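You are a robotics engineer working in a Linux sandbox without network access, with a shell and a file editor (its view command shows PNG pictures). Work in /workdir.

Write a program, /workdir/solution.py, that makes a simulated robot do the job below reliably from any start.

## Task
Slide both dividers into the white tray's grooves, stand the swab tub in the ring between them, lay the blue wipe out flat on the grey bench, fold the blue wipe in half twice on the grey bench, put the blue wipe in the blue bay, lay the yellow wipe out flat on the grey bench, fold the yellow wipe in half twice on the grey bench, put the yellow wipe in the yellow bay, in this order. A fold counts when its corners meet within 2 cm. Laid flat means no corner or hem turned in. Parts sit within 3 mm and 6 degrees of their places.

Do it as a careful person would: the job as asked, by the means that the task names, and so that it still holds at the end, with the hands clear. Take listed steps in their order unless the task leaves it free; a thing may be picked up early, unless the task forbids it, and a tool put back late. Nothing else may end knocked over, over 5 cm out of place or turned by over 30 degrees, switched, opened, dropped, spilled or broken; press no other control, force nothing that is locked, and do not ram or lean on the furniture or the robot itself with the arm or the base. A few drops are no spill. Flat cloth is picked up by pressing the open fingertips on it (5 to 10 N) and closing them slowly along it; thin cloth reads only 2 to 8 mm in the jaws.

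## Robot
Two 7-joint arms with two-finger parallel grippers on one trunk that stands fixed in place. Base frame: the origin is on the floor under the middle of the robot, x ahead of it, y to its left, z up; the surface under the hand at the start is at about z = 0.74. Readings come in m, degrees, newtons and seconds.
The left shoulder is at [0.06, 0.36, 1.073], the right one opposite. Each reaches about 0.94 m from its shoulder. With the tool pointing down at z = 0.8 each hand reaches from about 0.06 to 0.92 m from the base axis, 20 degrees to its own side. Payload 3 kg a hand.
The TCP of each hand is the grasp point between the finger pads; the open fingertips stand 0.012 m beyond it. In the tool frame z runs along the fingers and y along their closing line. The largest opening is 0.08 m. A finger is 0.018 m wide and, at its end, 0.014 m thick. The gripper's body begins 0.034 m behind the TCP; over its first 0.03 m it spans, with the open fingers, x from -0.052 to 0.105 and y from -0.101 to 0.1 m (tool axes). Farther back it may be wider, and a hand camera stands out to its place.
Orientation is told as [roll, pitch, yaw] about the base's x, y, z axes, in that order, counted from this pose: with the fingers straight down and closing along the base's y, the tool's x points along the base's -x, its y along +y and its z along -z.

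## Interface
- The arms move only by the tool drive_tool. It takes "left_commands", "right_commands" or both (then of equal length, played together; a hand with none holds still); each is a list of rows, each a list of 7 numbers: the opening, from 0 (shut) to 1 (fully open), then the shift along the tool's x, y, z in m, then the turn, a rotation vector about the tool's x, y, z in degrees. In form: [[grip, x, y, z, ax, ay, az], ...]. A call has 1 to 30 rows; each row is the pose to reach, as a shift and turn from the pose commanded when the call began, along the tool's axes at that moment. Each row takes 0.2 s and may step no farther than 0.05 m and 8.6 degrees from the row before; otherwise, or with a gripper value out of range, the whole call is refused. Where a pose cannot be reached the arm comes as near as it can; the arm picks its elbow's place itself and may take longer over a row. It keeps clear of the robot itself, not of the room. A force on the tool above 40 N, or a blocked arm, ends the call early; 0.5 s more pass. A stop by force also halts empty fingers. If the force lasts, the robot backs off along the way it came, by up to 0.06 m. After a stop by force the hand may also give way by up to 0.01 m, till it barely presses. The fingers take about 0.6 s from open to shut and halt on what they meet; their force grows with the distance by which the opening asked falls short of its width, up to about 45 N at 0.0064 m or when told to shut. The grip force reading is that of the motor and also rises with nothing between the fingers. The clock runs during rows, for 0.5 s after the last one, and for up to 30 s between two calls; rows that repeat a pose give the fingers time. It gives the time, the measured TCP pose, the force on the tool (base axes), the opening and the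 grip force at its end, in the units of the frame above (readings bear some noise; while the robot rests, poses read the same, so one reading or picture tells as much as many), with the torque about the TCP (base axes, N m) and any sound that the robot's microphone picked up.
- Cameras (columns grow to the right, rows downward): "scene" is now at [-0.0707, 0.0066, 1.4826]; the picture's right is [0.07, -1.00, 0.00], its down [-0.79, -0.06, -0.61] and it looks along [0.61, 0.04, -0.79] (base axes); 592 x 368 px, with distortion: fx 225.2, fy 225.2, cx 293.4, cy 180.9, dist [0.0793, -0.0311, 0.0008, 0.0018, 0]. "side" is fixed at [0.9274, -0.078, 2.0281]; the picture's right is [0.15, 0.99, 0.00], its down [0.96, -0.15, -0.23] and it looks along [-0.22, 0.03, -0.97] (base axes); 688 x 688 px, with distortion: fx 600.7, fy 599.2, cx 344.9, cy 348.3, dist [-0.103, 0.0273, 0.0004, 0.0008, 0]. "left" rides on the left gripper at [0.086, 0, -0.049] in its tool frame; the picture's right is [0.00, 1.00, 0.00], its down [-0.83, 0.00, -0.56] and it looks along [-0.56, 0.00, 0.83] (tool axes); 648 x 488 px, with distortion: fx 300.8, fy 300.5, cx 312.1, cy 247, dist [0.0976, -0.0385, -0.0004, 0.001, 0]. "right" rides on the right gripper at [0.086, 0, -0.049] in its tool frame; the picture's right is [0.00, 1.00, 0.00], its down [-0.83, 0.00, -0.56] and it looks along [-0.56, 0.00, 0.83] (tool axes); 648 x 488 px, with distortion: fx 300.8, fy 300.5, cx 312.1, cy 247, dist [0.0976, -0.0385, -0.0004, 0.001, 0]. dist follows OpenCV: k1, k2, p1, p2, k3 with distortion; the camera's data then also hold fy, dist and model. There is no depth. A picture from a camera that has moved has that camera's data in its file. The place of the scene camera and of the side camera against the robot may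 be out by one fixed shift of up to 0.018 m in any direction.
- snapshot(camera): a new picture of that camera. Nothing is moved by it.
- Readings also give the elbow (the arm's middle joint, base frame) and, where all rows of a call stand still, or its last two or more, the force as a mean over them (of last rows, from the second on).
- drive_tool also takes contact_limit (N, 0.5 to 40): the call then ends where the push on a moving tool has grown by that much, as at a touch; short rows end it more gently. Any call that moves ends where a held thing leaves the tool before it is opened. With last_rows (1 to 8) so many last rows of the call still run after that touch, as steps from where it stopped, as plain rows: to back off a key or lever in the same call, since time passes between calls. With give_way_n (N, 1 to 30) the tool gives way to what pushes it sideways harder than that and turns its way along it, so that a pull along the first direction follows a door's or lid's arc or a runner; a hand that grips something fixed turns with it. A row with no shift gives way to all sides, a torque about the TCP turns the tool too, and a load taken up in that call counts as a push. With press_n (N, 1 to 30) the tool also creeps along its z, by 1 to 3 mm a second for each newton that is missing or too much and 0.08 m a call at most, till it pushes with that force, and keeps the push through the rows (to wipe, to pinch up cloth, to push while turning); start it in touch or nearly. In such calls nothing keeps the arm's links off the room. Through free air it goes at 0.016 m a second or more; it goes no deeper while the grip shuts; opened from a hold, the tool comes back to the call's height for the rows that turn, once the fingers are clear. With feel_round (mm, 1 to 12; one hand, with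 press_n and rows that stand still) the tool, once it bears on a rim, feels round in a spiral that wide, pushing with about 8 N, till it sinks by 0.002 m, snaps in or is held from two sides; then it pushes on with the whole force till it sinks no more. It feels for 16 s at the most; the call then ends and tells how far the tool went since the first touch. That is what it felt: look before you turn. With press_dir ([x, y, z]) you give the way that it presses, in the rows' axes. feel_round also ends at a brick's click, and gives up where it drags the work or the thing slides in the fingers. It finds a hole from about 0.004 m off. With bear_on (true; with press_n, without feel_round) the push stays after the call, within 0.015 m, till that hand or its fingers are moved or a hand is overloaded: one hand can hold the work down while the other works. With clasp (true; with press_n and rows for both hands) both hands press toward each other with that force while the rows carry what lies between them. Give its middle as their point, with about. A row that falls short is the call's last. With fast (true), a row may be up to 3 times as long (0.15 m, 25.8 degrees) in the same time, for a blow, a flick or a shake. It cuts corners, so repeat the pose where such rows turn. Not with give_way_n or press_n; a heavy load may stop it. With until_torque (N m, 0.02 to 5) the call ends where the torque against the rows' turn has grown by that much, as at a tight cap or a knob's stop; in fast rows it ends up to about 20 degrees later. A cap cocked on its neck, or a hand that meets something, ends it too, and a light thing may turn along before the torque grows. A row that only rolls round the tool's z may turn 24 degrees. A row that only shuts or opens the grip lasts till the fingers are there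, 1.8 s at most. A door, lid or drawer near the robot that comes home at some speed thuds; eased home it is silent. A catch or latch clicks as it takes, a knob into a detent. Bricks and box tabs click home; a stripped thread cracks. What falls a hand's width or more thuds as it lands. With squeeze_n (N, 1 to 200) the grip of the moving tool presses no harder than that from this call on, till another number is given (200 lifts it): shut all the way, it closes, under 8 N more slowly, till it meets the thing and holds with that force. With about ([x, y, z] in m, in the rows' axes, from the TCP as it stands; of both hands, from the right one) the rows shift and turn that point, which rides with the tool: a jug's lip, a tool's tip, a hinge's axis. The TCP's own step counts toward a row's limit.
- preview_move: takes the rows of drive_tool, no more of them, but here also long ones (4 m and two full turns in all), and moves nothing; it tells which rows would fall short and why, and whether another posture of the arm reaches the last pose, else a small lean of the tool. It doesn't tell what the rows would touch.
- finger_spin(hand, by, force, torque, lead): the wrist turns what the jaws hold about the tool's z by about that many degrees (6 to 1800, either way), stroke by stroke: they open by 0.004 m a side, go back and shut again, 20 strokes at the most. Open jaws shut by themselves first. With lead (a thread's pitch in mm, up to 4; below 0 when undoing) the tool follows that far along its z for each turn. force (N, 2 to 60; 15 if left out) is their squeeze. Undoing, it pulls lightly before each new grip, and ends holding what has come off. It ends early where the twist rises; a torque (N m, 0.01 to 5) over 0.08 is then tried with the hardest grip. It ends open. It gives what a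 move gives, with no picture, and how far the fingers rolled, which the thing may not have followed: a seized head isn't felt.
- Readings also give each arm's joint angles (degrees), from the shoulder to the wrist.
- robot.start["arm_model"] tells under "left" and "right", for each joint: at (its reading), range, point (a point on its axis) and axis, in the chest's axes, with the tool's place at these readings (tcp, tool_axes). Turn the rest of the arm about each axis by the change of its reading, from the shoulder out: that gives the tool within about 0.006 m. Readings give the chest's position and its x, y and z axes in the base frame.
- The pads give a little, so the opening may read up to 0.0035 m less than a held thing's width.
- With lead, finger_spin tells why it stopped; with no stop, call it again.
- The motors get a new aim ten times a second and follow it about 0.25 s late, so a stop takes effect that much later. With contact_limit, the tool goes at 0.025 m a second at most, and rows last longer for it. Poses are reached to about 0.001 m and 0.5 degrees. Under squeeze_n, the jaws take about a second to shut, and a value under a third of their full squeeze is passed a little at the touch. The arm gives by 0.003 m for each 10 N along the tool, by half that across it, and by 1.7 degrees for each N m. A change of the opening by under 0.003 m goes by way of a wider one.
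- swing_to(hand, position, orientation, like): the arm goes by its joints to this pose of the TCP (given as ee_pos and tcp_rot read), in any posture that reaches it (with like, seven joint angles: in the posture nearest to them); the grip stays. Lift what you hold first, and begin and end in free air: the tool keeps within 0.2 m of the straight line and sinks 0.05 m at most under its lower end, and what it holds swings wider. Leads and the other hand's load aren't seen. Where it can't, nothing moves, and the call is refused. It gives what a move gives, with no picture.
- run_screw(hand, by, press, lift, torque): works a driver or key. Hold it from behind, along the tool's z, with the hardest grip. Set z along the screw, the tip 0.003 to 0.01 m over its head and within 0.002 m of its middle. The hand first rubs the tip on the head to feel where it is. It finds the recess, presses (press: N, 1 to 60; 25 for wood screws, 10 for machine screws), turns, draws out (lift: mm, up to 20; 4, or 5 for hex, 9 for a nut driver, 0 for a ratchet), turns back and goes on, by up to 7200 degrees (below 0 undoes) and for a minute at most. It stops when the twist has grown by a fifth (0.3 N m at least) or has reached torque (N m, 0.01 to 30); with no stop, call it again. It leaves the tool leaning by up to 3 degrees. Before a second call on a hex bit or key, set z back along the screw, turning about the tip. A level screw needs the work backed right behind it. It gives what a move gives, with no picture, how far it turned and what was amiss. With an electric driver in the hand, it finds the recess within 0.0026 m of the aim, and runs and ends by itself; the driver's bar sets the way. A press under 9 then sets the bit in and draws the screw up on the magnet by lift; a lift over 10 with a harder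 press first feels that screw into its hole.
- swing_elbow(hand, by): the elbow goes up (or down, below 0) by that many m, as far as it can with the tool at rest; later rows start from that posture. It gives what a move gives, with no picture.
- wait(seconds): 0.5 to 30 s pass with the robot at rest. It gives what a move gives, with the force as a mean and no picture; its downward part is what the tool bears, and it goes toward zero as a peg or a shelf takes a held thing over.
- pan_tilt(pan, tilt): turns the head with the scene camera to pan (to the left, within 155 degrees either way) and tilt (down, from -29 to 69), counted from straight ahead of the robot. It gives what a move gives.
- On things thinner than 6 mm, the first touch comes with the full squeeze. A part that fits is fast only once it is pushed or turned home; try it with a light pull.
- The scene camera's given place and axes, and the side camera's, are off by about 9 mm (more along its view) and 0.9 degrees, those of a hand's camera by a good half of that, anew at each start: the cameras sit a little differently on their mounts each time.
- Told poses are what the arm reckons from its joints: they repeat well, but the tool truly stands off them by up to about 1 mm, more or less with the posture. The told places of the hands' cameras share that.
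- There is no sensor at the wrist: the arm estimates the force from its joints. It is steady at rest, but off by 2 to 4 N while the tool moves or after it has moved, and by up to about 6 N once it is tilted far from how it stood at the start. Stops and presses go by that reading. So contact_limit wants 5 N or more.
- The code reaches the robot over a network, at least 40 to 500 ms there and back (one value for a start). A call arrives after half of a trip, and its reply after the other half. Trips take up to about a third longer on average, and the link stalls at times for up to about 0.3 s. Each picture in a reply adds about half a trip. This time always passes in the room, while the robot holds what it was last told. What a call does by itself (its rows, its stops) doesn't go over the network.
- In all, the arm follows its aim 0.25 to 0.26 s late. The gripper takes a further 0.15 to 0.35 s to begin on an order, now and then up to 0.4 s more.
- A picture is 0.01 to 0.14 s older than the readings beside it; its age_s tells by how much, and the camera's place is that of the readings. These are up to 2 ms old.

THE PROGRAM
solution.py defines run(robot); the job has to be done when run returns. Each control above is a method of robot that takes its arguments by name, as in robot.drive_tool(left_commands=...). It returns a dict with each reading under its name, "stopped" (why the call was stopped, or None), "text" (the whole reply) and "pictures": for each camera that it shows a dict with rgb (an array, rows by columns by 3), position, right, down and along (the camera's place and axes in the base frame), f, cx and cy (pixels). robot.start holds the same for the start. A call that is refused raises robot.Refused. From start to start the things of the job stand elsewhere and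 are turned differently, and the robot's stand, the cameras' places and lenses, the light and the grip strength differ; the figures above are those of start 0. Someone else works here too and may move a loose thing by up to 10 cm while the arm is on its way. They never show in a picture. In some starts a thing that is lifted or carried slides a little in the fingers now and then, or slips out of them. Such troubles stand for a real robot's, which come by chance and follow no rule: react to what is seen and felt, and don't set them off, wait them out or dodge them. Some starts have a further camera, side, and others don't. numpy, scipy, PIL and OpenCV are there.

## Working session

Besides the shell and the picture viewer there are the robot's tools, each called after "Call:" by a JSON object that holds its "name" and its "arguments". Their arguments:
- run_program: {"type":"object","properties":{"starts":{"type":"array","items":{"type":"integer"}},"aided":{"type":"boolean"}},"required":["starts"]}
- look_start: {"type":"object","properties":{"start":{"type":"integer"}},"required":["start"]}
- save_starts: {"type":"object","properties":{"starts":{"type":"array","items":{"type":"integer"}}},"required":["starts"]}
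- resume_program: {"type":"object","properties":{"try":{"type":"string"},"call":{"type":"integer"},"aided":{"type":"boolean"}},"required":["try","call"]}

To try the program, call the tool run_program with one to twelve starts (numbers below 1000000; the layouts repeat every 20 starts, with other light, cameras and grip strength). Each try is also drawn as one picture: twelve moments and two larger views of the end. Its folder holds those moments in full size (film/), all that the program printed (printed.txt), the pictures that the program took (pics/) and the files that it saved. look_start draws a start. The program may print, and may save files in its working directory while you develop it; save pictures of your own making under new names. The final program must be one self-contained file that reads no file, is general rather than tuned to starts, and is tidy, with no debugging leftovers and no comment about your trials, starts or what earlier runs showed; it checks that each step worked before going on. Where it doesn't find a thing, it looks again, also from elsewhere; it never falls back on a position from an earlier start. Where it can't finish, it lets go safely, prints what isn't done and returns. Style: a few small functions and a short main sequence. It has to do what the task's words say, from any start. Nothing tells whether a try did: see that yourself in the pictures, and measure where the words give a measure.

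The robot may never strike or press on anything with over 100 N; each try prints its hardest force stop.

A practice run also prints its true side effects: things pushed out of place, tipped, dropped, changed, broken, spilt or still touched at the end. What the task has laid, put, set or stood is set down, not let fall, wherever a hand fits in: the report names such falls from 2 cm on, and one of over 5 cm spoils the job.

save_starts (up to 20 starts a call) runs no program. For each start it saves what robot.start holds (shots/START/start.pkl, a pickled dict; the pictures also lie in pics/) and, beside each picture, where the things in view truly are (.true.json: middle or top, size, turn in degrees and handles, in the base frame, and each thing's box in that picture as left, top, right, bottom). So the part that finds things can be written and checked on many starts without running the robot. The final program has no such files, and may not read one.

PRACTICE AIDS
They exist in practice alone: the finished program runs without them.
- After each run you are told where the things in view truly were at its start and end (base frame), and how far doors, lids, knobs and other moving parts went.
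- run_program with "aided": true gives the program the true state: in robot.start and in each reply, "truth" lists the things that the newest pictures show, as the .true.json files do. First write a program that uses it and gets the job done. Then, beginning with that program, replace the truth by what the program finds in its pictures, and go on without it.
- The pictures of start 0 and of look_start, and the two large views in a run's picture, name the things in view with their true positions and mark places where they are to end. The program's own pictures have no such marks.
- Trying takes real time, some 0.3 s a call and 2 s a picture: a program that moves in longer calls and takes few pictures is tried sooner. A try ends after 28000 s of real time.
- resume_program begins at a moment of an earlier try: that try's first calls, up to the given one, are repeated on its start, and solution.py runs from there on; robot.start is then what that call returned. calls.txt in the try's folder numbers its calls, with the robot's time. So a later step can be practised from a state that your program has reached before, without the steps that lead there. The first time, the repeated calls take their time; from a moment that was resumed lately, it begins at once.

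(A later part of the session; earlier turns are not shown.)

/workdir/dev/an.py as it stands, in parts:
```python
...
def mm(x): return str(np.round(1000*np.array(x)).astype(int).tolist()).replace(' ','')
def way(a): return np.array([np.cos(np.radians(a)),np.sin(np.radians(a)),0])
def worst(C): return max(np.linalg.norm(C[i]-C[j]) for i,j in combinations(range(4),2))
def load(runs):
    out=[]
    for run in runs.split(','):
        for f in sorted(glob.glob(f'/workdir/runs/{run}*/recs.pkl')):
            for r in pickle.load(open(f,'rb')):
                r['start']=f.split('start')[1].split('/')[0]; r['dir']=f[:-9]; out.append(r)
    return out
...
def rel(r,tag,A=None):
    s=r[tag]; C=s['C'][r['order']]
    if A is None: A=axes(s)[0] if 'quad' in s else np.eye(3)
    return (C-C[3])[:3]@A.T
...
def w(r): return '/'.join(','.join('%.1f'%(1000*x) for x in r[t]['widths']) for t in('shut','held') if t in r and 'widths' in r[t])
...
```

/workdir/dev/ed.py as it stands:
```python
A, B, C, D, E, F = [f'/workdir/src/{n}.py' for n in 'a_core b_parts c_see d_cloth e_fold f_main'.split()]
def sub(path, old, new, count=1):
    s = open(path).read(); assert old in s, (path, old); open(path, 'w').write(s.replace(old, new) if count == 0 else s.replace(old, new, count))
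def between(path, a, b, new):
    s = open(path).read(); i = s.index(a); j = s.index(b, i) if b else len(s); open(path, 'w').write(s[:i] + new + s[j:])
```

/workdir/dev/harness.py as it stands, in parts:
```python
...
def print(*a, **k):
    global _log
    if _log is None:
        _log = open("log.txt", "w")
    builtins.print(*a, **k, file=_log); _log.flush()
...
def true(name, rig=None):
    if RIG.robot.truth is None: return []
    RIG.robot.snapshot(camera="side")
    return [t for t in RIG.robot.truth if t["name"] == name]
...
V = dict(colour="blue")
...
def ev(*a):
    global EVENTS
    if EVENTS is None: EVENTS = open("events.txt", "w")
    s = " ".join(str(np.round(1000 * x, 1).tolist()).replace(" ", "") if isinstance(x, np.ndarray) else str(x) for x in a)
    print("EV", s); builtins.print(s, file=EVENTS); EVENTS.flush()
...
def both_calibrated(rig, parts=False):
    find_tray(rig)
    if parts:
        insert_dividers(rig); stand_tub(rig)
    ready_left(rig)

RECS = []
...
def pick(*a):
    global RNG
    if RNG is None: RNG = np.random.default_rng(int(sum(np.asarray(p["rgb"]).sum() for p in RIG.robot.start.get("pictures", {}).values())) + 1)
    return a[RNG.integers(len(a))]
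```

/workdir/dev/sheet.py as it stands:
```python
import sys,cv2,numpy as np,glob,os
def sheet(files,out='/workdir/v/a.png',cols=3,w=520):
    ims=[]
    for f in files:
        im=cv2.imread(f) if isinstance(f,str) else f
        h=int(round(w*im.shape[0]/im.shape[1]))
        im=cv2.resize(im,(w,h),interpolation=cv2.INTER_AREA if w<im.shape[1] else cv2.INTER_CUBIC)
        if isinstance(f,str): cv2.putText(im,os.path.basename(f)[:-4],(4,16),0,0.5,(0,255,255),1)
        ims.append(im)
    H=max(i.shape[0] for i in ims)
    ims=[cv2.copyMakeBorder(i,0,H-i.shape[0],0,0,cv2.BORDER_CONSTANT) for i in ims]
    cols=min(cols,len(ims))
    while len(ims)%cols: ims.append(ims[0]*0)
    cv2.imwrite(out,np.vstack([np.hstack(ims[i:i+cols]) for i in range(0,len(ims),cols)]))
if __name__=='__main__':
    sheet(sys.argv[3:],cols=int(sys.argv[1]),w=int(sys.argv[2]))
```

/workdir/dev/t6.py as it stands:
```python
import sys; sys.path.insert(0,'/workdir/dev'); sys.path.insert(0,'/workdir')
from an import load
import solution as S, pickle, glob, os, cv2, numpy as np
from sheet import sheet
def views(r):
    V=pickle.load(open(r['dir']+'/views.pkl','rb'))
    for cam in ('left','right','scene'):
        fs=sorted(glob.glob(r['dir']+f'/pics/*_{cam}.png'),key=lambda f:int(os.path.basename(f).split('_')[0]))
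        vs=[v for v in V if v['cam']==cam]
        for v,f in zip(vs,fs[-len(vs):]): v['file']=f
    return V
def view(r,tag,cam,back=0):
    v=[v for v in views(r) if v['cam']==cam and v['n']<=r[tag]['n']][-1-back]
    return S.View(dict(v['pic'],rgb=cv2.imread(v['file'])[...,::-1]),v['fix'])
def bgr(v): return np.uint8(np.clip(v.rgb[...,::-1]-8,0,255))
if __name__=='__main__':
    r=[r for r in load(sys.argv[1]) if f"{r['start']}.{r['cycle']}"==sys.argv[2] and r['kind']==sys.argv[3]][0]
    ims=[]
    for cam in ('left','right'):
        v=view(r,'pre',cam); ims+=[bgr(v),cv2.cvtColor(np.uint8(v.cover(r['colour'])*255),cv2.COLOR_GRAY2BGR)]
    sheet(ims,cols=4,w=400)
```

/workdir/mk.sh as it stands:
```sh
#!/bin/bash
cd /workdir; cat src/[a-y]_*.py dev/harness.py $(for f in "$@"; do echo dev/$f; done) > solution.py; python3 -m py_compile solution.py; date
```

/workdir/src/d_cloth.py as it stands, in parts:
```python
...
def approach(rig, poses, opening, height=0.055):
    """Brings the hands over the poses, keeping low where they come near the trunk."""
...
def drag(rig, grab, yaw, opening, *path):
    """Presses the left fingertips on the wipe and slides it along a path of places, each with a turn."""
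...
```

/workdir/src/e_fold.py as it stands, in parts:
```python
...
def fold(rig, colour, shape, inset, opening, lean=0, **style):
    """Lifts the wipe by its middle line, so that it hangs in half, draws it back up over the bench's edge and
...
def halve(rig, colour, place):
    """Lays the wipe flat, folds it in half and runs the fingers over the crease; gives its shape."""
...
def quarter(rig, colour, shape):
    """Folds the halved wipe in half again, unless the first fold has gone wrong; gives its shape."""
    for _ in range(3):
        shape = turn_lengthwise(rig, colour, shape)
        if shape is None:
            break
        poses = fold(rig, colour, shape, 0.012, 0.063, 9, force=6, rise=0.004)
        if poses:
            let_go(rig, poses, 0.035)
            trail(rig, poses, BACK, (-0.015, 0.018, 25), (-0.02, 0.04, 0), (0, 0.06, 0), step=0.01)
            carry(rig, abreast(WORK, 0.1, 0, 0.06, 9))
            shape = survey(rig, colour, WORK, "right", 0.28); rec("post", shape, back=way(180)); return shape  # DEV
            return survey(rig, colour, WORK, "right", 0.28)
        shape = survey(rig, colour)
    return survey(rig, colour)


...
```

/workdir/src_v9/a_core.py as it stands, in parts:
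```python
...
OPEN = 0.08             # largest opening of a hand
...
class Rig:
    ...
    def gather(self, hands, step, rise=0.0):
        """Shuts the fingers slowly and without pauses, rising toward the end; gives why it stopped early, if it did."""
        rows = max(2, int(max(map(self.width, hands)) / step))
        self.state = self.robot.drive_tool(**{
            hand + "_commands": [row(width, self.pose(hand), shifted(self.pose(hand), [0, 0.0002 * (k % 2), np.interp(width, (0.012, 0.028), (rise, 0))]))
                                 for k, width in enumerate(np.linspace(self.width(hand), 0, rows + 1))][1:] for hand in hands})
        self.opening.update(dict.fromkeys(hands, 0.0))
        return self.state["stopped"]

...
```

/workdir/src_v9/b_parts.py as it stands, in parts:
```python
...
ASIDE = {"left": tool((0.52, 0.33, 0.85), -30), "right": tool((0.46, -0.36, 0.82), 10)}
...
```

View /workdir/v/a.png

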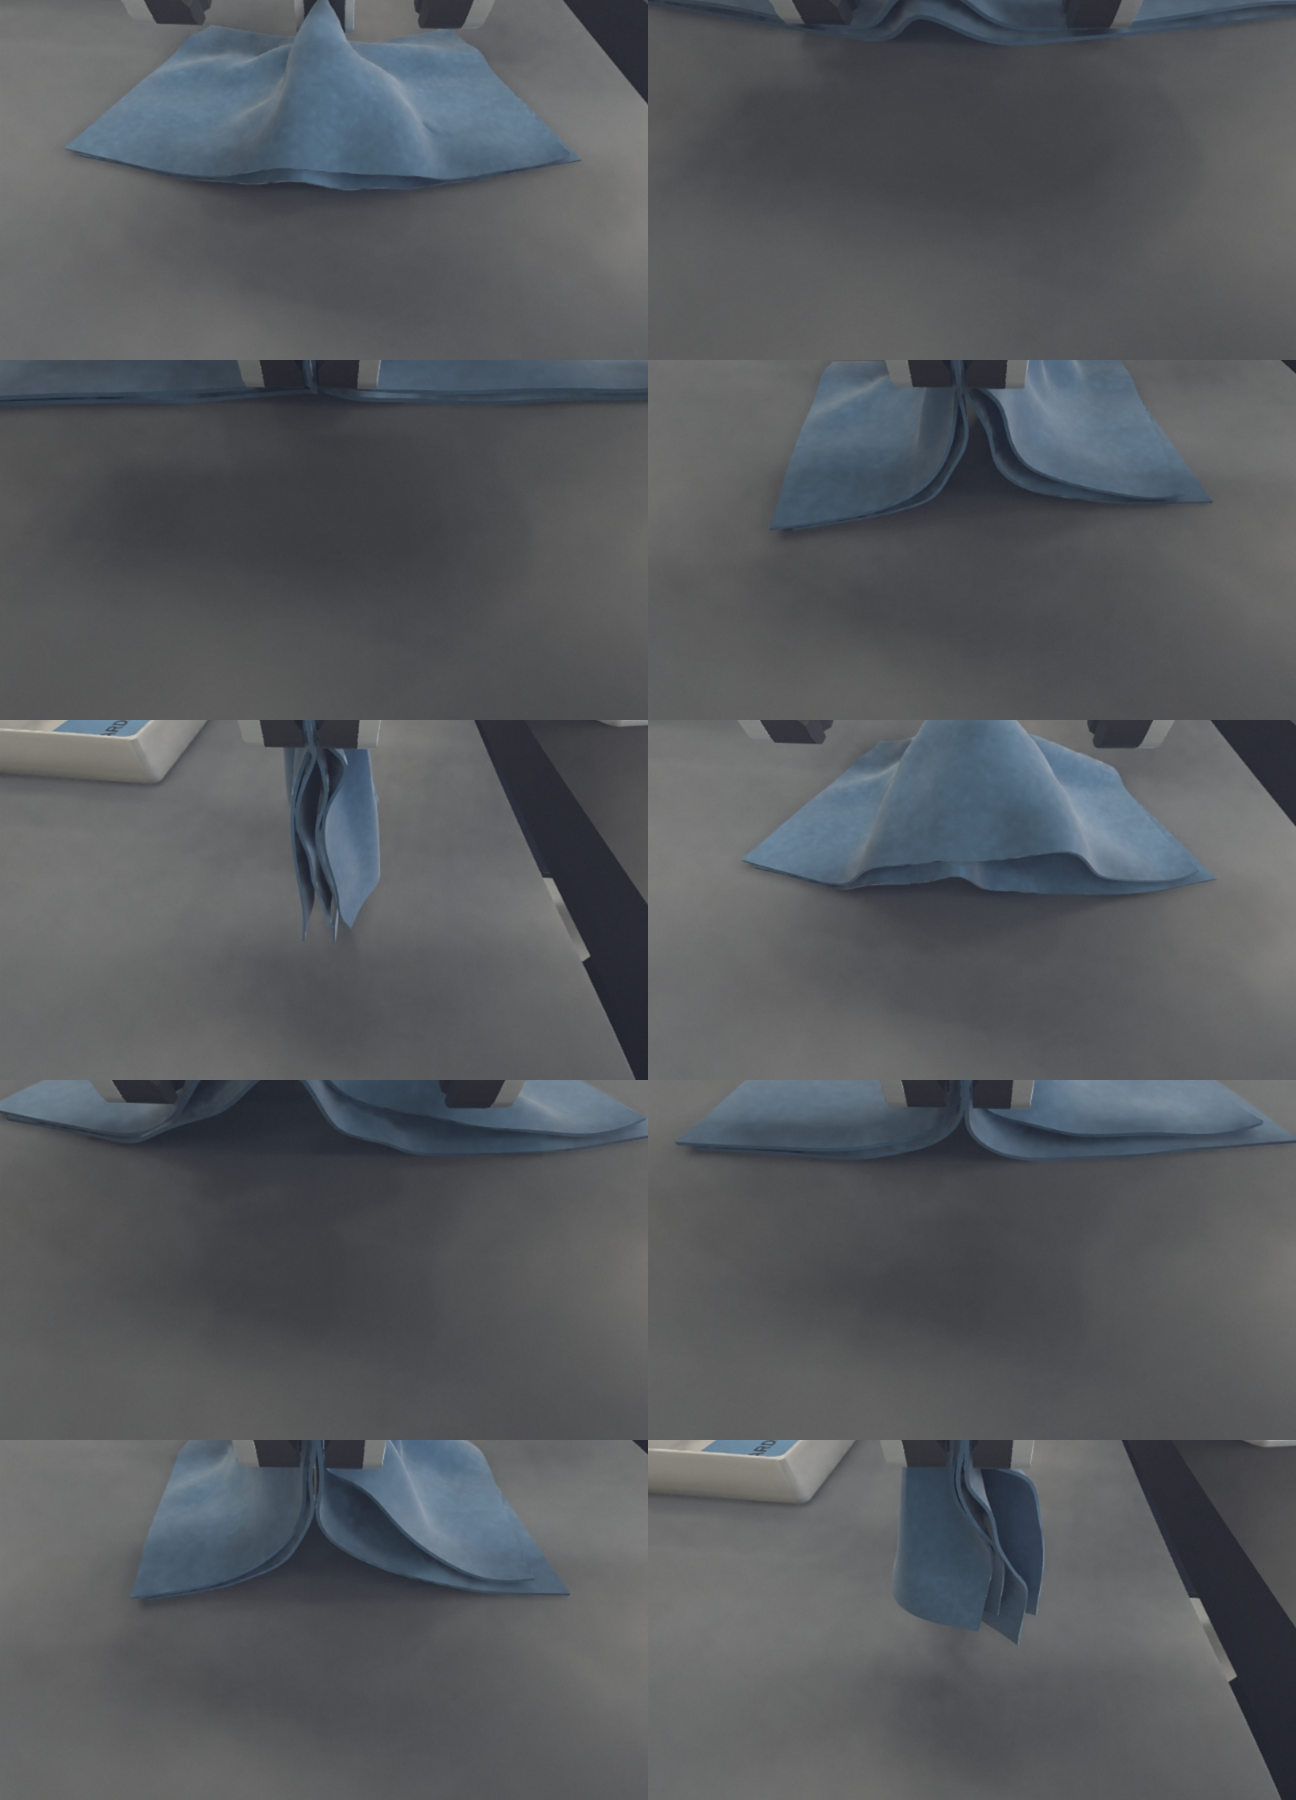

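```bash
cd /workdir/dev; cat > t22.py <<'EOF'
from an import *
R=load(sys.argv[1])
def off(C,o):
    d=C[o[0]]+C[o[1]]-C[o[2]]-C[o[3]]; d[2]=0; d/=np.linalg.norm(d); e=np.cross(d,[0,0,1])
    v=(C[o[1]]+C[o[2]]-C[o[0]]-C[o[3]])/2
    return v@d, v@e
rows=[]
for k,r in enumerate(R):
    if r['kind']=='F2' and 'post' in r and r['order'] and 'C' in r['post'] and 'hang' in r and not r['par'].get('seed'):
        f=[x for x in R[:k] if x['kind']=='F1'][-1]; o=r['order']
        C=f['pre']['C']; sk=np.linalg.norm(C[o[0]]-C[o[2]])-np.linalg.norm(C[o[1]]-C[o[3]])
        H=r['hang']['poses']['left'][2,3]-0.012-r['hang']['C'][o][:,2]
        s=r['pre']; d=way(s['facing']); sign=np.array([1,1,-1,-1]); L0=((s['C'][o]-s['mid'])@d)*sign
        rows.append((off(r['pre']['C'],o)[0],f"{r['dir'][14:17]}.{r['start']}{r['colour'][0]} skew{sk*1000:5.1f} hang{off(f['hang']['C'],o)[0]*1000:5.1f} F1{off(f['post']['C'],o)[0]*1000:5.1f} pre{off(r['pre']['C'],o)[0]*1000:5.1f} e{off(r['pre']['C'],o)[1]*1000:5.1f} outer{(L0[0]-L0[3])*500:5.1f} inner{(L0[1]-L0[2])*500:5.1f} H{mm(H)} lag{mm([H[1]-H[0],H[2]-H[3]])} W{mm(worst(r['post']['C']))}"))
for _,l in sorted(rows): print(l)
EOF
python3 t22.py 059,061
```

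```text
061.160b skew  9.0 hang -4.7 F1 -5.6 pre -5.1 e  1.0 outer  3.3 inner -1.8 H[94,102,114,87] lag[8,27] W36
061.169b skew  1.0 hang -3.4 F1 -3.2 pre -4.0 e  5.7 outer  0.9 inner -3.1 H[97,100,114,97] lag[3,17] W23
061.165b skew  3.5 hang -4.5 F1 -4.5 pre -3.6 e  0.7 outer  3.6 inner  0.0 H[97,101,109,90] lag[4,19] W21
061.168b skew  4.8 hang -4.4 F1 -3.0 pre -3.0 e  0.3 outer -1.4 inner -4.4 H[98,103,112,95] lag[5,17] W18
061.171b skew -0.1 hang -4.6 F1 -2.5 pre -2.5 e  0.3 outer -0.0 inner -2.6 H[96,98,103,82] lag[2,21] W22
061.171y skew  5.3 hang -2.0 F1 -2.5 pre -2.5 e  0.3 outer  1.2 inner -1.3 H[101,101,104,99] lag[0,5] W6
059.177b skew  2.9 hang -2.7 F1 -3.0 pre -2.5 e -0.2 outer -0.7 inner -3.2 H[97,101,109,95] lag[4,14] W12
061.169y skew  0.5 hang -5.1 F1 -2.3 pre -2.1 e  1.8 outer  0.4 inner -1.7 H[99,103,112,96] lag[4,16] W18
061.166b skew  1.4 hang -2.1 F1 -2.0 pre -2.1 e  1.4 outer  1.2 inner -0.9 H[100,102,112,97] lag[2,15] W17
059.177y skew -0.6 hang -0.5 F1 -2.0 pre -2.0 e  0.3 outer -0.0 inner -2.1 H[98,101,104,100] lag[3,4] W12
059.178y skew -1.3 hang -2.0 F1 -2.5 pre -2.0 e -0.2 outer  0.6 inner -1.4 H[100,101,103,99] lag[1,4] W12
059.181y skew  3.6 hang -1.9 F1 -2.0 pre -2.0 e -0.6 outer  1.2 inner -0.7 H[98,97,102,96] lag[-1,6] W6
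061.162b skew  2.0 hang -1.5 F1 -1.5 pre -1.6 e  1.4 outer  1.6 inner -0.0 H[100,103,103,99] lag[3,4] W8
061.161y skew  0.1 hang  1.1 F1 -2.0 pre -1.6 e  0.9 outer -0.3 inner -1.9 H[96,100,120,97] lag[4,23] W33
061.170b skew  1.5 hang -1.5 F1 -2.0 pre -1.5 e -0.6 outer  1.5 inner  0.0 H[99,100,114,98] lag[1,16] W22
061.170y skew  2.9 hang -3.0 F1 -1.5 pre -1.5 e -0.6 outer  1.7 inner  0.2 H[101,102,104,99] lag[1,5] W7
059.193y skew  0.8 hang -2.0 F1 -2.0 pre -1.5 e -0.6 outer  0.1 inner -1.4 H[98,112,114,98] lag[14,16] W24
059.183y skew  3.0 hang -1.5 F1 -2.0 pre -1.4 e -1.1 outer -0.2 inner -1.6 H[100,101,103,101] lag[1,2] W7
061.169y skew  0.7 hang -1.4 F1 -1.5 pre -1.0 e -0.6 outer  0.9 inner -0.1 H[95,100,104,97] lag[5,7] W12
059.188y skew  1.6 hang -1.4 F1 -1.5 pre -0.9 e -1.1 outer -0.5 inner -1.4 H[98,100,103,99] lag[2,4] W12
061.168y skew -1.2 hang -0.9 F1 -1.1 pre -0.7 e -4.1 outer -0.7 inner -1.3 H[96,99,101,96] lag[3,5] W14
061.161y skew  1.5 hang -2.5 F1 -1.5 pre -0.5 e -0.5 outer -0.2 inner -0.6 H[97,95,97,92] lag[-2,5] W12
061.168y skew -0.6 hang  0.1 F1 -0.5 pre -0.5 e -0.5 outer -1.6 inner -2.1 H[99,102,104,100] lag[3,4] W12
061.166y skew -0.7 hang -1.1 F1 -1.0 pre -0.4 e -1.0 outer  1.1 inner  0.6 H[99,99,103,98] lag[0,5] W11
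061.165y skew  0.7 hang -1.0 F1 -0.5 pre -0.4 e -1.0 outer -0.1 inner -0.5 H[99,116,100,98] lag[17,2] W25
059.184y skew  2.2 hang -1.9 F1  0.0 pre -0.4 e -2.0 outer  0.1 inner -0.3 H[100,123,102,98] lag[23,4] W43
059.176y skew  0.8 hang -1.0 F1 -1.0 pre  0.2 e -2.0 outer -0.9 inner -0.7 H[99,101,103,99] lag[2,4] W8
061.163y skew -2.1 hang -0.5 F1 -0.0 pre  1.0 e -0.4 outer -0.6 inner  0.4 H[99,108,112,96] lag[9,16] W21
061.167y skew -3.5 hang  1.9 F1  1.0 pre  1.0 e -0.4 outer  0.3 inner  1.4 H[92,105,97,96] lag[13,1] W14
061.167b skew  0.7 hang  0.5 F1  1.0 pre  1.1 e -0.9 outer  1.0 inner  2.1 H[96,102,99,88] lag[6,11] W21
061.162y skew  1.3 hang  0.4 F1  1.5 pre  2.0 e  0.2 outer  0.4 inner  2.4 H[99,102,96,97] lag[3,-1] W18
061.163b skew -4.2 hang  0.6 F1  2.0 pre  2.1 e -0.9 outer -2.2 inner -0.1 H[97,102,98,96] lag[5,2] W7
061.160b skew -3.5 hang  1.8 F1  3.0 pre  2.4 e  1.2 outer -0.3 inner  2.1 H[99,126,99,98] lag[27,1] W38
061.161b skew -4.2 hang  3.1 F1  2.5 pre  2.6 e -0.8 outer -2.6 inner  0.0 H[98,104,101,98] lag[6,3] W9
061.166y skew  0.7 hang  3.9 F1  3.1 pre  2.7 e  3.3 outer -0.1 inner  2.7 H[92,119,102,95] lag[27,7] W35
061.171b skew -4.2 hang  1.9 F1  2.5 pre  3.1 e -0.7 outer -0.6 inner  2.4 H[108,124,101,100] lag[16,1] W41
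061.167y skew -3.4 hang  2.7 F1  3.1 pre  3.3 e  2.3 outer -0.0 inner  3.3 H[96,124,100,99] lag[28,1] W41
061.170y skew  0.8 hang  3.2 F1  2.0 pre  3.4 e  1.4 outer -1.8 inner  1.6 H[91,121,102,99] lag[30,3] W39
059.193b skew -4.2 hang  1.2 F1  3.0 pre  3.5 e  0.3 outer -1.5 inner  1.9 H[98,102,100,100] lag[4,0] W6
061.162y skew  3.1 hang  2.4 F1  3.5 pre  3.8 e  2.0 outer -1.0 inner  2.8 H[93,108,103,96] lag[15,7] W21
059.179b skew -4.2 hang  3.6 F1  4.0 pre  4.3 e  2.4 outer -0.8 inner  3.5 H[97,115,97,98] lag[18,-1] W23
061.165b skew -5.8 hang  3.9 F1  4.5 pre  4.5 e  0.4 outer -1.5 inner  3.0 H[97,115,99,97] lag[18,2] W21
059.184b skew -0.7 hang  1.4 F1  4.0 pre  4.6 e -0.7 outer -2.7 inner  1.9 H[92,98,101,98] lag[6,3] W13
059.181b skew -6.6 hang  4.7 F1  4.0 pre  4.6 e -0.6 outer -2.3 inner  2.3 H[94,115,98,96] lag[21,2] W29
061.163y skew-15.0 hang  7.1 F1  9.0 pre  9.1 e -0.2 outer -3.0 inner  6.0 H[94,114,87,92] lag[20,-5] W28
```

```bash
cd /workdir/dev; cat t11.py; python3 t11.py 061 bay; python3 an.py 061 bay | cut -c1-220
```

```text
from t6 import *
from an import worst
R=[r for r in load(sys.argv[1]) if r['kind'] in sys.argv[2].split(',') and 'post' in r and 'C' in r['post'] and (len(sys.argv)<4 or f"{r['start']}.{r['cycle']}" in sys.argv[3:])]
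ims=[]
for r in sorted(R,key=lambda r:-worst(r['post']['C']))[:24]:
    v=view(r,'post','right'); C=r['post']['C']; m=np.median(C,0)
    p=v.pixels(m[None])[0]; im=bgr(v)
    crop=cv2.getRectSubPix(im,(110,110),(float(p[0]),float(p[1])))
    g=np.float32(crop); g=np.uint8(np.clip(g*230/np.percentile(g,99),0,255))
    g=cv2.resize(g,(330,330),interpolation=cv2.INTER_CUBIC)
    for q in (v.pixels(C)-p+55)*3: cv2.circle(g,tuple(np.int32(q)),2,(0,0,255),-1)
    cv2.putText(g,f"{r['start']}.{r['cycle']} {r['kind']} W{1000*worst(C):.0f}",(4,16),0,0.6,(0,0,0),2)
    ims.append(g)
sheet(ims,cols=6,w=260)
== bay
161.0  w5.3 d[1,4,-1] e[1,-5,-4] z[8,3,2] W9 -> d[-2,1,-1] e[5,-2,-2] z[8,3,1] W10 top23 [119,129,127,121]
161.1  w5.6 d[1,-3,4] e[-6,-4,-1] z[11,4,1] W12 -> d[-2,-2,1] e[-2,-2,-6] z[11,6,5] W11 top24 [121,128,141,124]
162.0  w4.6 d[5,6,5] e[2,-1,-4] z[6,3,1] W8 -> d[-8,-4,-5] e[-4,-21,-23] z[13,12,3] W25 top19 [132,117,127,130]
162.1  w5.7 d[-11,-9,1] e[-9,-13,-7] z[10,3,3] W17 -> d[-12,-9,1] e[-12,-16,-6] z[13,6,1] W21 top21 [127,131,132,123]
162.1  w7.4 d[-9,-1,-3] e[-4,-16,-7] z[13,0,2] W19 -> d[-7,-3,-9] e[-6,-16,-5] z[11,0,3] W16 top28 [124,121,121,126]
163.0  w5.2 d[-1,1,-2] e[-2,-6,-1] z[6,4,2] W7 -> d[-1,2,1] e[-1,-6,-2] z[7,2,1] W8 top22 [122,126,125,120]
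163.1  w6.7 d[-1,3,3] e[0,-11,-12] z[7,4,2] W14 -> d[-1,4,4] e[0,-11,-13] z[7,3,2] W15 top30 [123,123,127,129]
163.2  w6.7 d[-7,2,-17] e[-3,-13,0] z[3,-4,-1] W23 -> d[-6,1,-18] e[1,-12,-2] z[3,1,-1] W22 top23 [117,128,124,127]
165.0  w5.9 d[1,2,5] e[-7,-9,-15] z[10,7,5] W17 -> d[-1,0,2] e[-11,-11,-9] z[13,8,6] W17 top20 [130,123,122,126]
165.1  w6.2 d[-6,-1,-2] e[-1,-16,-1] z[8,3,2] W17 -> d[-7,-1,-1] e[3,-14,-1] z[7,4,2] W18 top20 [124,120,125,127]
166.0  w5.3 d[-3,-1,2] e[-8,-7,-11] z[14,9,7] W16 -> d[-6,-3,1] e[-4,-4,-9] z[14,10,7] W16 top19 [131,123,133,128]
166.1  w6.7 d[-2,-4,2] e[-3,-7,-2] z[10,4,1] W11 -> d[-10,-7,-1] e[-1,-3,-7] z[12,8,5] W16 top26 [127,137,126,116]
167.0  w6.1 d[-3,1,2] e[-3,-8,-7] z[4,0,-1] W8 -> d[-3,0,1] e[0,-4,-4] z[6,2,1] W7 top19 [123,125,122,122]
167.1  w5.1 d[-1,-2,1] e[5,-6,1] z[11,3,1] W14 -> d[-5,-11,-2] e[1,-11,1] z[13,14,9] W21 top20 [127,136,121,145]
168.0  w6.7 d[-3,-2,0] e[5,-1,-10] z[6,4,3] W16 -> d[-4,-1,4] e[-10,-16,-17] z[8,6,4] W18 top21 [131,141,125,121]
168.1  w6.5 d[1,0,2] e[0,-6,-4] z[11,3,0] W12 -> d[-5,-1,1] e[1,-4,-5] z[10,5,4] W11 top19 [123,126,125,121]
168.2  w5.4 d[1,0,1] e[7,0,-4] z[10,9,1] W14 -> d[-6,-1,1] e[0,-4,-1] z[9,8,3] W11 top20 [132,134,121,120]
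169.0  w5.6 d[-5,-2,3] e[-2,-1,-16] z[16,3,3] W20 -> d[-7,-4,1] e[4,4,-12] z[16,2,6] W21 top23 [127,128,131,128]
169.1  w5.0 d[4,1,3] e[1,-3,-6] z[11,2,1] W12 -> d[2,1,1] e[-5,-5,-7] z[9,2,0] W10 top27 [125,123,123,126]
169.2  w5.3 d[-5,-1,2] e[-8,-11,-17] z[8,8,-1] W17 -> d[-3,1,5] e[-12,-16,-12] z[7,4,-2] W16 top18 [121,136,135,125]
170.0  w5.1 d[-4,-2,4] e[1,2,-13] z[9,3,5] W17 -> d[-5,-3,6] e[1,3,-10] z[7,4,4] W15 top19 [119,127,131,123]
170.1  w5.8 d[4,1,3] e[-2,-6,-4] z[6,3,0] W7 -> d[0,2,2] e[3,-2,-4] z[9,5,4] W9 top16 [123,128,128,121]
171.0  w4.6 d[7,6,10] e[-15,-19,-19] z[10,10,4] W22 -> d[0,3,5] e[-10,-14,-13] z[11,6,4] W16 top17 [129,126,120,124]
171.1  w6.1 d[1,-2,1] e[-1,-4,-2] z[6,3,1] W6 -> d[-1,0,-1] e[3,-1,-2] z[8,5,4] W9 top18 [123,132,133,119]
```

View /workdir/v/a.png

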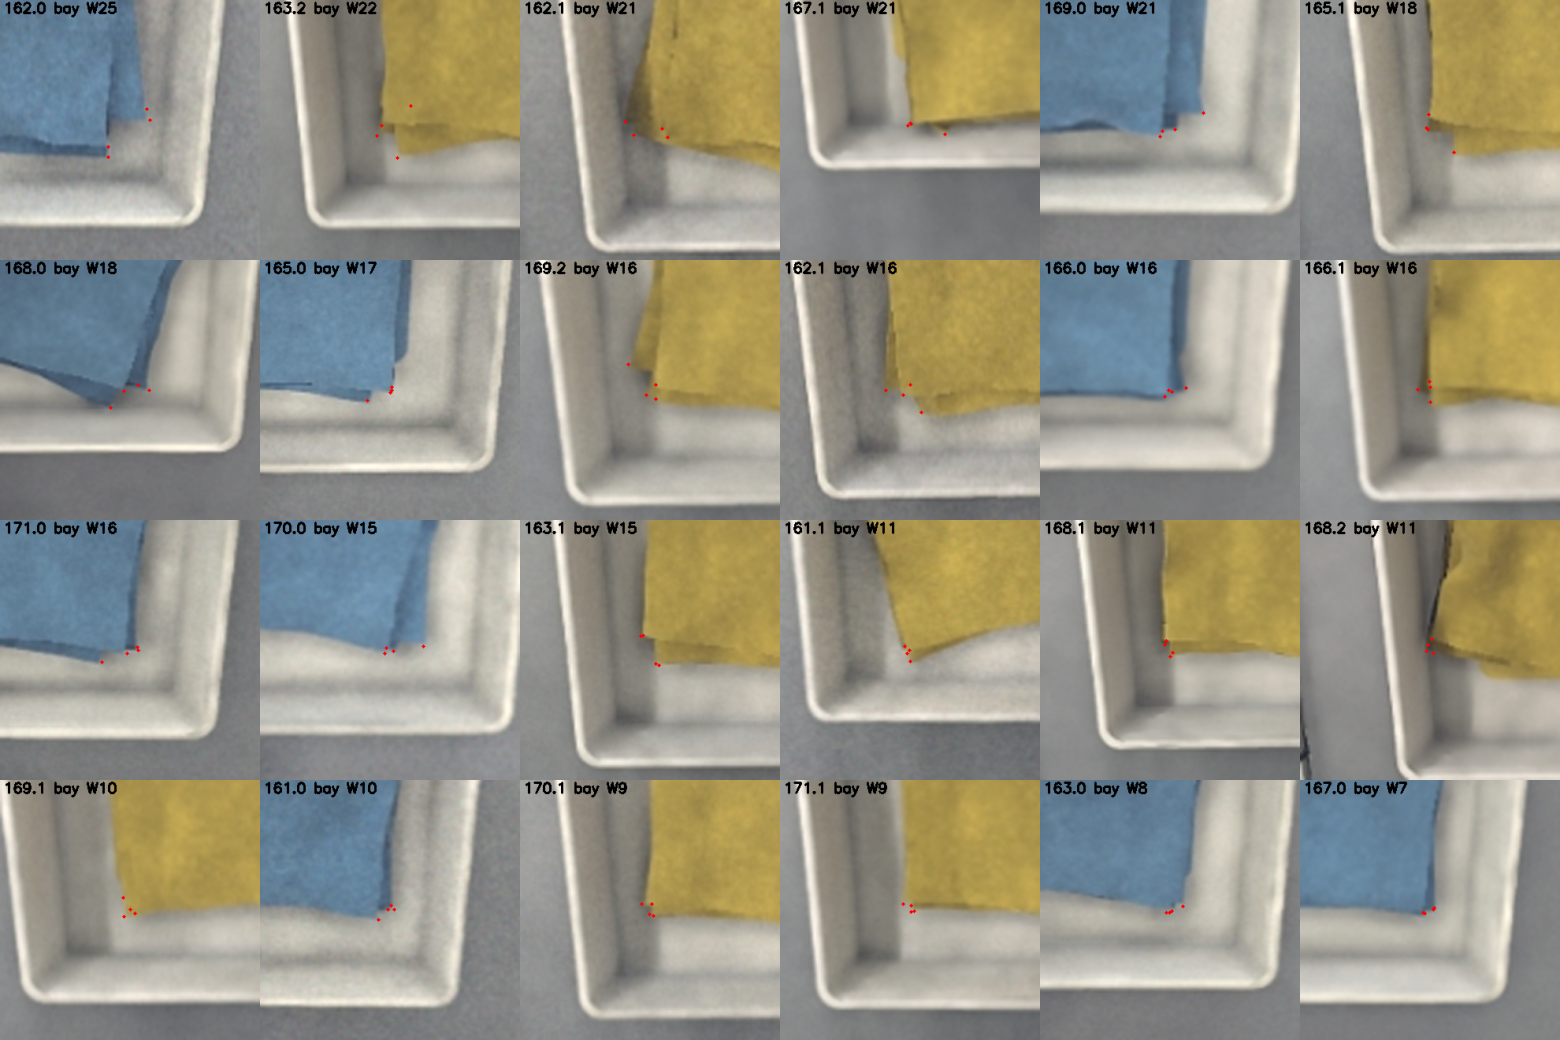

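```bash
cd /workdir/dev; python3 - <<'EOF'
from an import *
for r in sorted([r for r in load('061') if r['kind'] in('bay',) and 'post' in r],key=lambda r:worst(r['pre']['C'])-worst(r['post']['C']))[:12]:
    out=[]
    for t in ('pre','shut','off','post'):
        b=r[t]['back']; A=np.array([b,np.cross(b,[0,0,1]),[0,0,1]]); R=rel(r,t,A)
        out.append(f"{t} d{mm(R[:,0])} e{mm(R[:,1])} z{mm(R[:,2])}")
    print(r['start'],r['cycle'],w(r),' | '.join(out))
EOF
cat t6.py | head -30
```

```text
162 0 4.6 pre d[5,6,5] e[2,-1,-4] z[6,3,1] | shut d[-3,0,1] e[0,0,-1] z[19,8,7] | off d[-11,-10,-8] e[-11,-30,-18] z[21,22,6] | post d[-8,-4,-5] e[-4,-21,-23] z[13,12,3]
167 1 5.1 pre d[-1,-2,1] e[5,-6,1] z[11,3,1] | shut d[-2,-15,2] e[10,-1,1] z[22,21,16] | off d[-4,-6,-1] e[-1,-8,4] z[21,21,15] | post d[-5,-11,-2] e[1,-11,1] z[13,14,9]
166 1 6.7 pre d[-2,-4,2] e[-3,-7,-2] z[10,4,1] | shut d[0,-1,2] e[0,-6,-7] z[25,16,7] | off d[-9,-6,-1] e[2,1,-7] z[17,11,7] | post d[-10,-7,-1] e[-1,-3,-7] z[12,8,5]
162 1 5.7 pre d[-11,-9,1] e[-9,-13,-7] z[10,3,3] | shut d[-11,-7,1] e[-10,-4,-6] z[16,7,1] | off d[-13,-12,-1] e[-9,-8,-4] z[22,11,5] | post d[-12,-9,1] e[-12,-16,-6] z[13,6,1]
168 0 6.7 pre d[-3,-2,0] e[5,-1,-10] z[6,4,3] | shut d[4,3,5] e[6,0,-8] z[17,10,14] | off d[-6,-4,3] e[-11,-17,-15] z[18,13,10] | post d[-4,-1,4] e[-10,-16,-17] z[8,6,4]
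171 1 6.1 pre d[1,-2,1] e[-1,-4,-2] z[6,3,1] | shut d[8,1,4] e[-4,-6,0] z[26,8,13] | off d[-1,-1,0] e[3,-1,-1] z[13,8,6] | post d[-1,0,-1] e[3,-1,-2] z[8,5,4]
170 1 5.8 pre d[4,1,3] e[-2,-6,-4] z[6,3,0] | shut d[7,3,7] e[6,0,3] z[29,12,15] | off d[-2,1,3] e[4,0,-1] z[21,10,10] | post d[0,2,2] e[3,-2,-4] z[9,5,4]
161 0 5.3 pre d[1,4,-1] e[1,-5,-4] z[8,3,2] | shut d[-1,2,0] e[-3,-5,-1] z[10,0,-1] | off d[-6,-1,-3] e[3,-1,0] z[17,5,2] | post d[-2,1,-1] e[5,-2,-2] z[8,3,1]
163 1 6.7 pre d[-1,3,3] e[0,-11,-12] z[7,4,2] | shut d[6,6,10] e[0,-9,-5] z[18,15,9] | off d[-1,4,4] e[0,-10,-13] z[9,4,2] | post d[-1,4,4] e[0,-11,-13] z[7,3,2]
165 1 6.2 pre d[-6,-1,-2] e[-1,-16,-1] z[8,3,2] | shut d[2,6,1] e[1,-4,1] z[17,18,4] | off d[-8,-2,0] e[5,-9,0] z[14,13,3] | post d[-7,-1,-1] e[3,-14,-1] z[7,4,2]
163 0 5.2 pre d[-1,1,-2] e[-2,-6,-1] z[6,4,2] | shut d[-2,2,-2] e[-1,-2,-1] z[15,3,1] | off d[-4,-1,-4] e[1,1,5] z[17,10,8] | post d[-1,2,1] e[-1,-6,-2] z[7,2,1]
169 0 5.6 pre d[-5,-2,3] e[-2,-1,-16] z[16,3,3] | shut d[-3,4,11] e[3,1,-4] z[38,11,11] | off d[-12,-5,-1] e[5,4,-9] z[33,12,18] | post d[-7,-4,1] e[4,4,-12] z[16,2,6]
import sys; sys.path.insert(0,'/workdir/dev'); sys.path.insert(0,'/workdir')
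from an import load
import solution as S, pickle, glob, os, cv2, numpy as np
from sheet import sheet
def views(r):
    V=pickle.load(open(r['dir']+'/views.pkl','rb'))
    for cam in ('left','right','scene'):
        fs=sorted(glob.glob(r['dir']+f'/pics/*_{cam}.png'),key=lambda f:int(os.path.basename(f).split('_')[0]))
        vs=[v for v in V if v['cam']==cam]
        for v,f in zip(vs,fs[-len(vs):]): v['file']=f
    return V
def view(r,tag,cam,back=0):
    v=[v for v in views(r) if v['cam']==cam and v['n']<=r[tag]['n']][-1-back]
    return S.View(dict(v['pic'],rgb=cv2.imread(v['file'])[...,::-1]),v['fix'])
def bgr(v): return np.uint8(np.clip(v.rgb[...,::-1]-8,0,255))
if __name__=='__main__':
    r=[r for r in load(sys.argv[1]) if f"{r['start']}.{r['cycle']}"==sys.argv[2] and r['kind']==sys.argv[3]][0]
    ims=[]
    for cam in ('left','right'):
        v=view(r,'pre',cam); ims+=[bgr(v),cv2.cvtColor(np.uint8(v.cover(r['colour'])*255),cv2.COLOR_GRAY2BGR)]
    sheet(ims,cols=4,w=400)
```

```bash
cd /workdir/dev; cat x_p3.py; PYTHONPATH=. python3 - <<'EOF'
from ed import *
sub(A, 'np.interp(width, (0.012, 0.028), (rise, 0))', 'np.interp(width, V.get("span", (0.012, 0.028)), (rise, 0))')
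sub(E, '''        poses = fold(rig, colour, shape, 0.012, 0.063, 9, force=6, rise=0.004)
''', '''        op, V["span"], rise = V["F2"]()  # DEV
        poses = fold(rig, colour, shape, 0.012, op, 9, force=6, rise=rise)
        RECS[-1]["par"]["span"] = V["span"][1]  # DEV
''')
EOF
cat > x_p3.py <<'EOF'

def experiment(rig):
    V["limit"] = 1000
    V["F2"] = lambda: pick((0.072, (0.024, 0.036), 0.008), (0.072, (0.017, 0.027), 0.007), (0.068, (0.019, 0.03), 0.007))
    both_calibrated(rig)
    for V["cycle"], colour in enumerate(("blue", "yellow")):
        V["colour"] = colour; ev("CYCLE")
        shape = quarter(rig, colour, halve(rig, colour, np.array(true(colour + " wipe")[0]["centre"])))
        if colour == "blue":
            approach(rig, {"right": ASIDE["right"]}, OPEN, 0.07)
            drag(rig, shape.middle, -20, OPEN, ((0.42, 0.25), 0), ((0.5, 0.48), 0))
EOF
cd ..; ./mk.sh x_p3.py
```

```text
def experiment(rig):
    V["limit"] = 1400
    both_calibrated(rig)
    for V["cycle"], colour in enumerate(("blue", "yellow")):
        V["colour"] = colour; ev("CYCLE")
        shape = fold_twice(rig, colour, lay_flat(rig, colour, np.array(true(colour + " wipe")[0]["centre"])))
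        if shape.share > 0.9: FIRST_FOLD["opening"] = 0.036; shape = fold_twice(rig, colour, lay_flat(rig, colour, WORK)); FIRST_FOLD["opening"] = 0.03
        if colour == "yellow" and is_even(shape, 2, 0.35) and time.time() - T0 < 1000:
            begin("hop")
            if take_corner(rig, shape):
                set_down(rig, frame(WORK + [0, 0.035, 0], CORNER))
            rec("post", survey(rig, colour, WORK + [0.05, -0.02, 0], "right", 0.28), back=way(CORNER))
        if colour == "blue":
            shape = survey(rig, colour)
            drag(rig, shape.middle, -20, 0.05, ((0.42, 0.25), 0), ((0.5, 0.48), 0))
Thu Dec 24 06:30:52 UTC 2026
```

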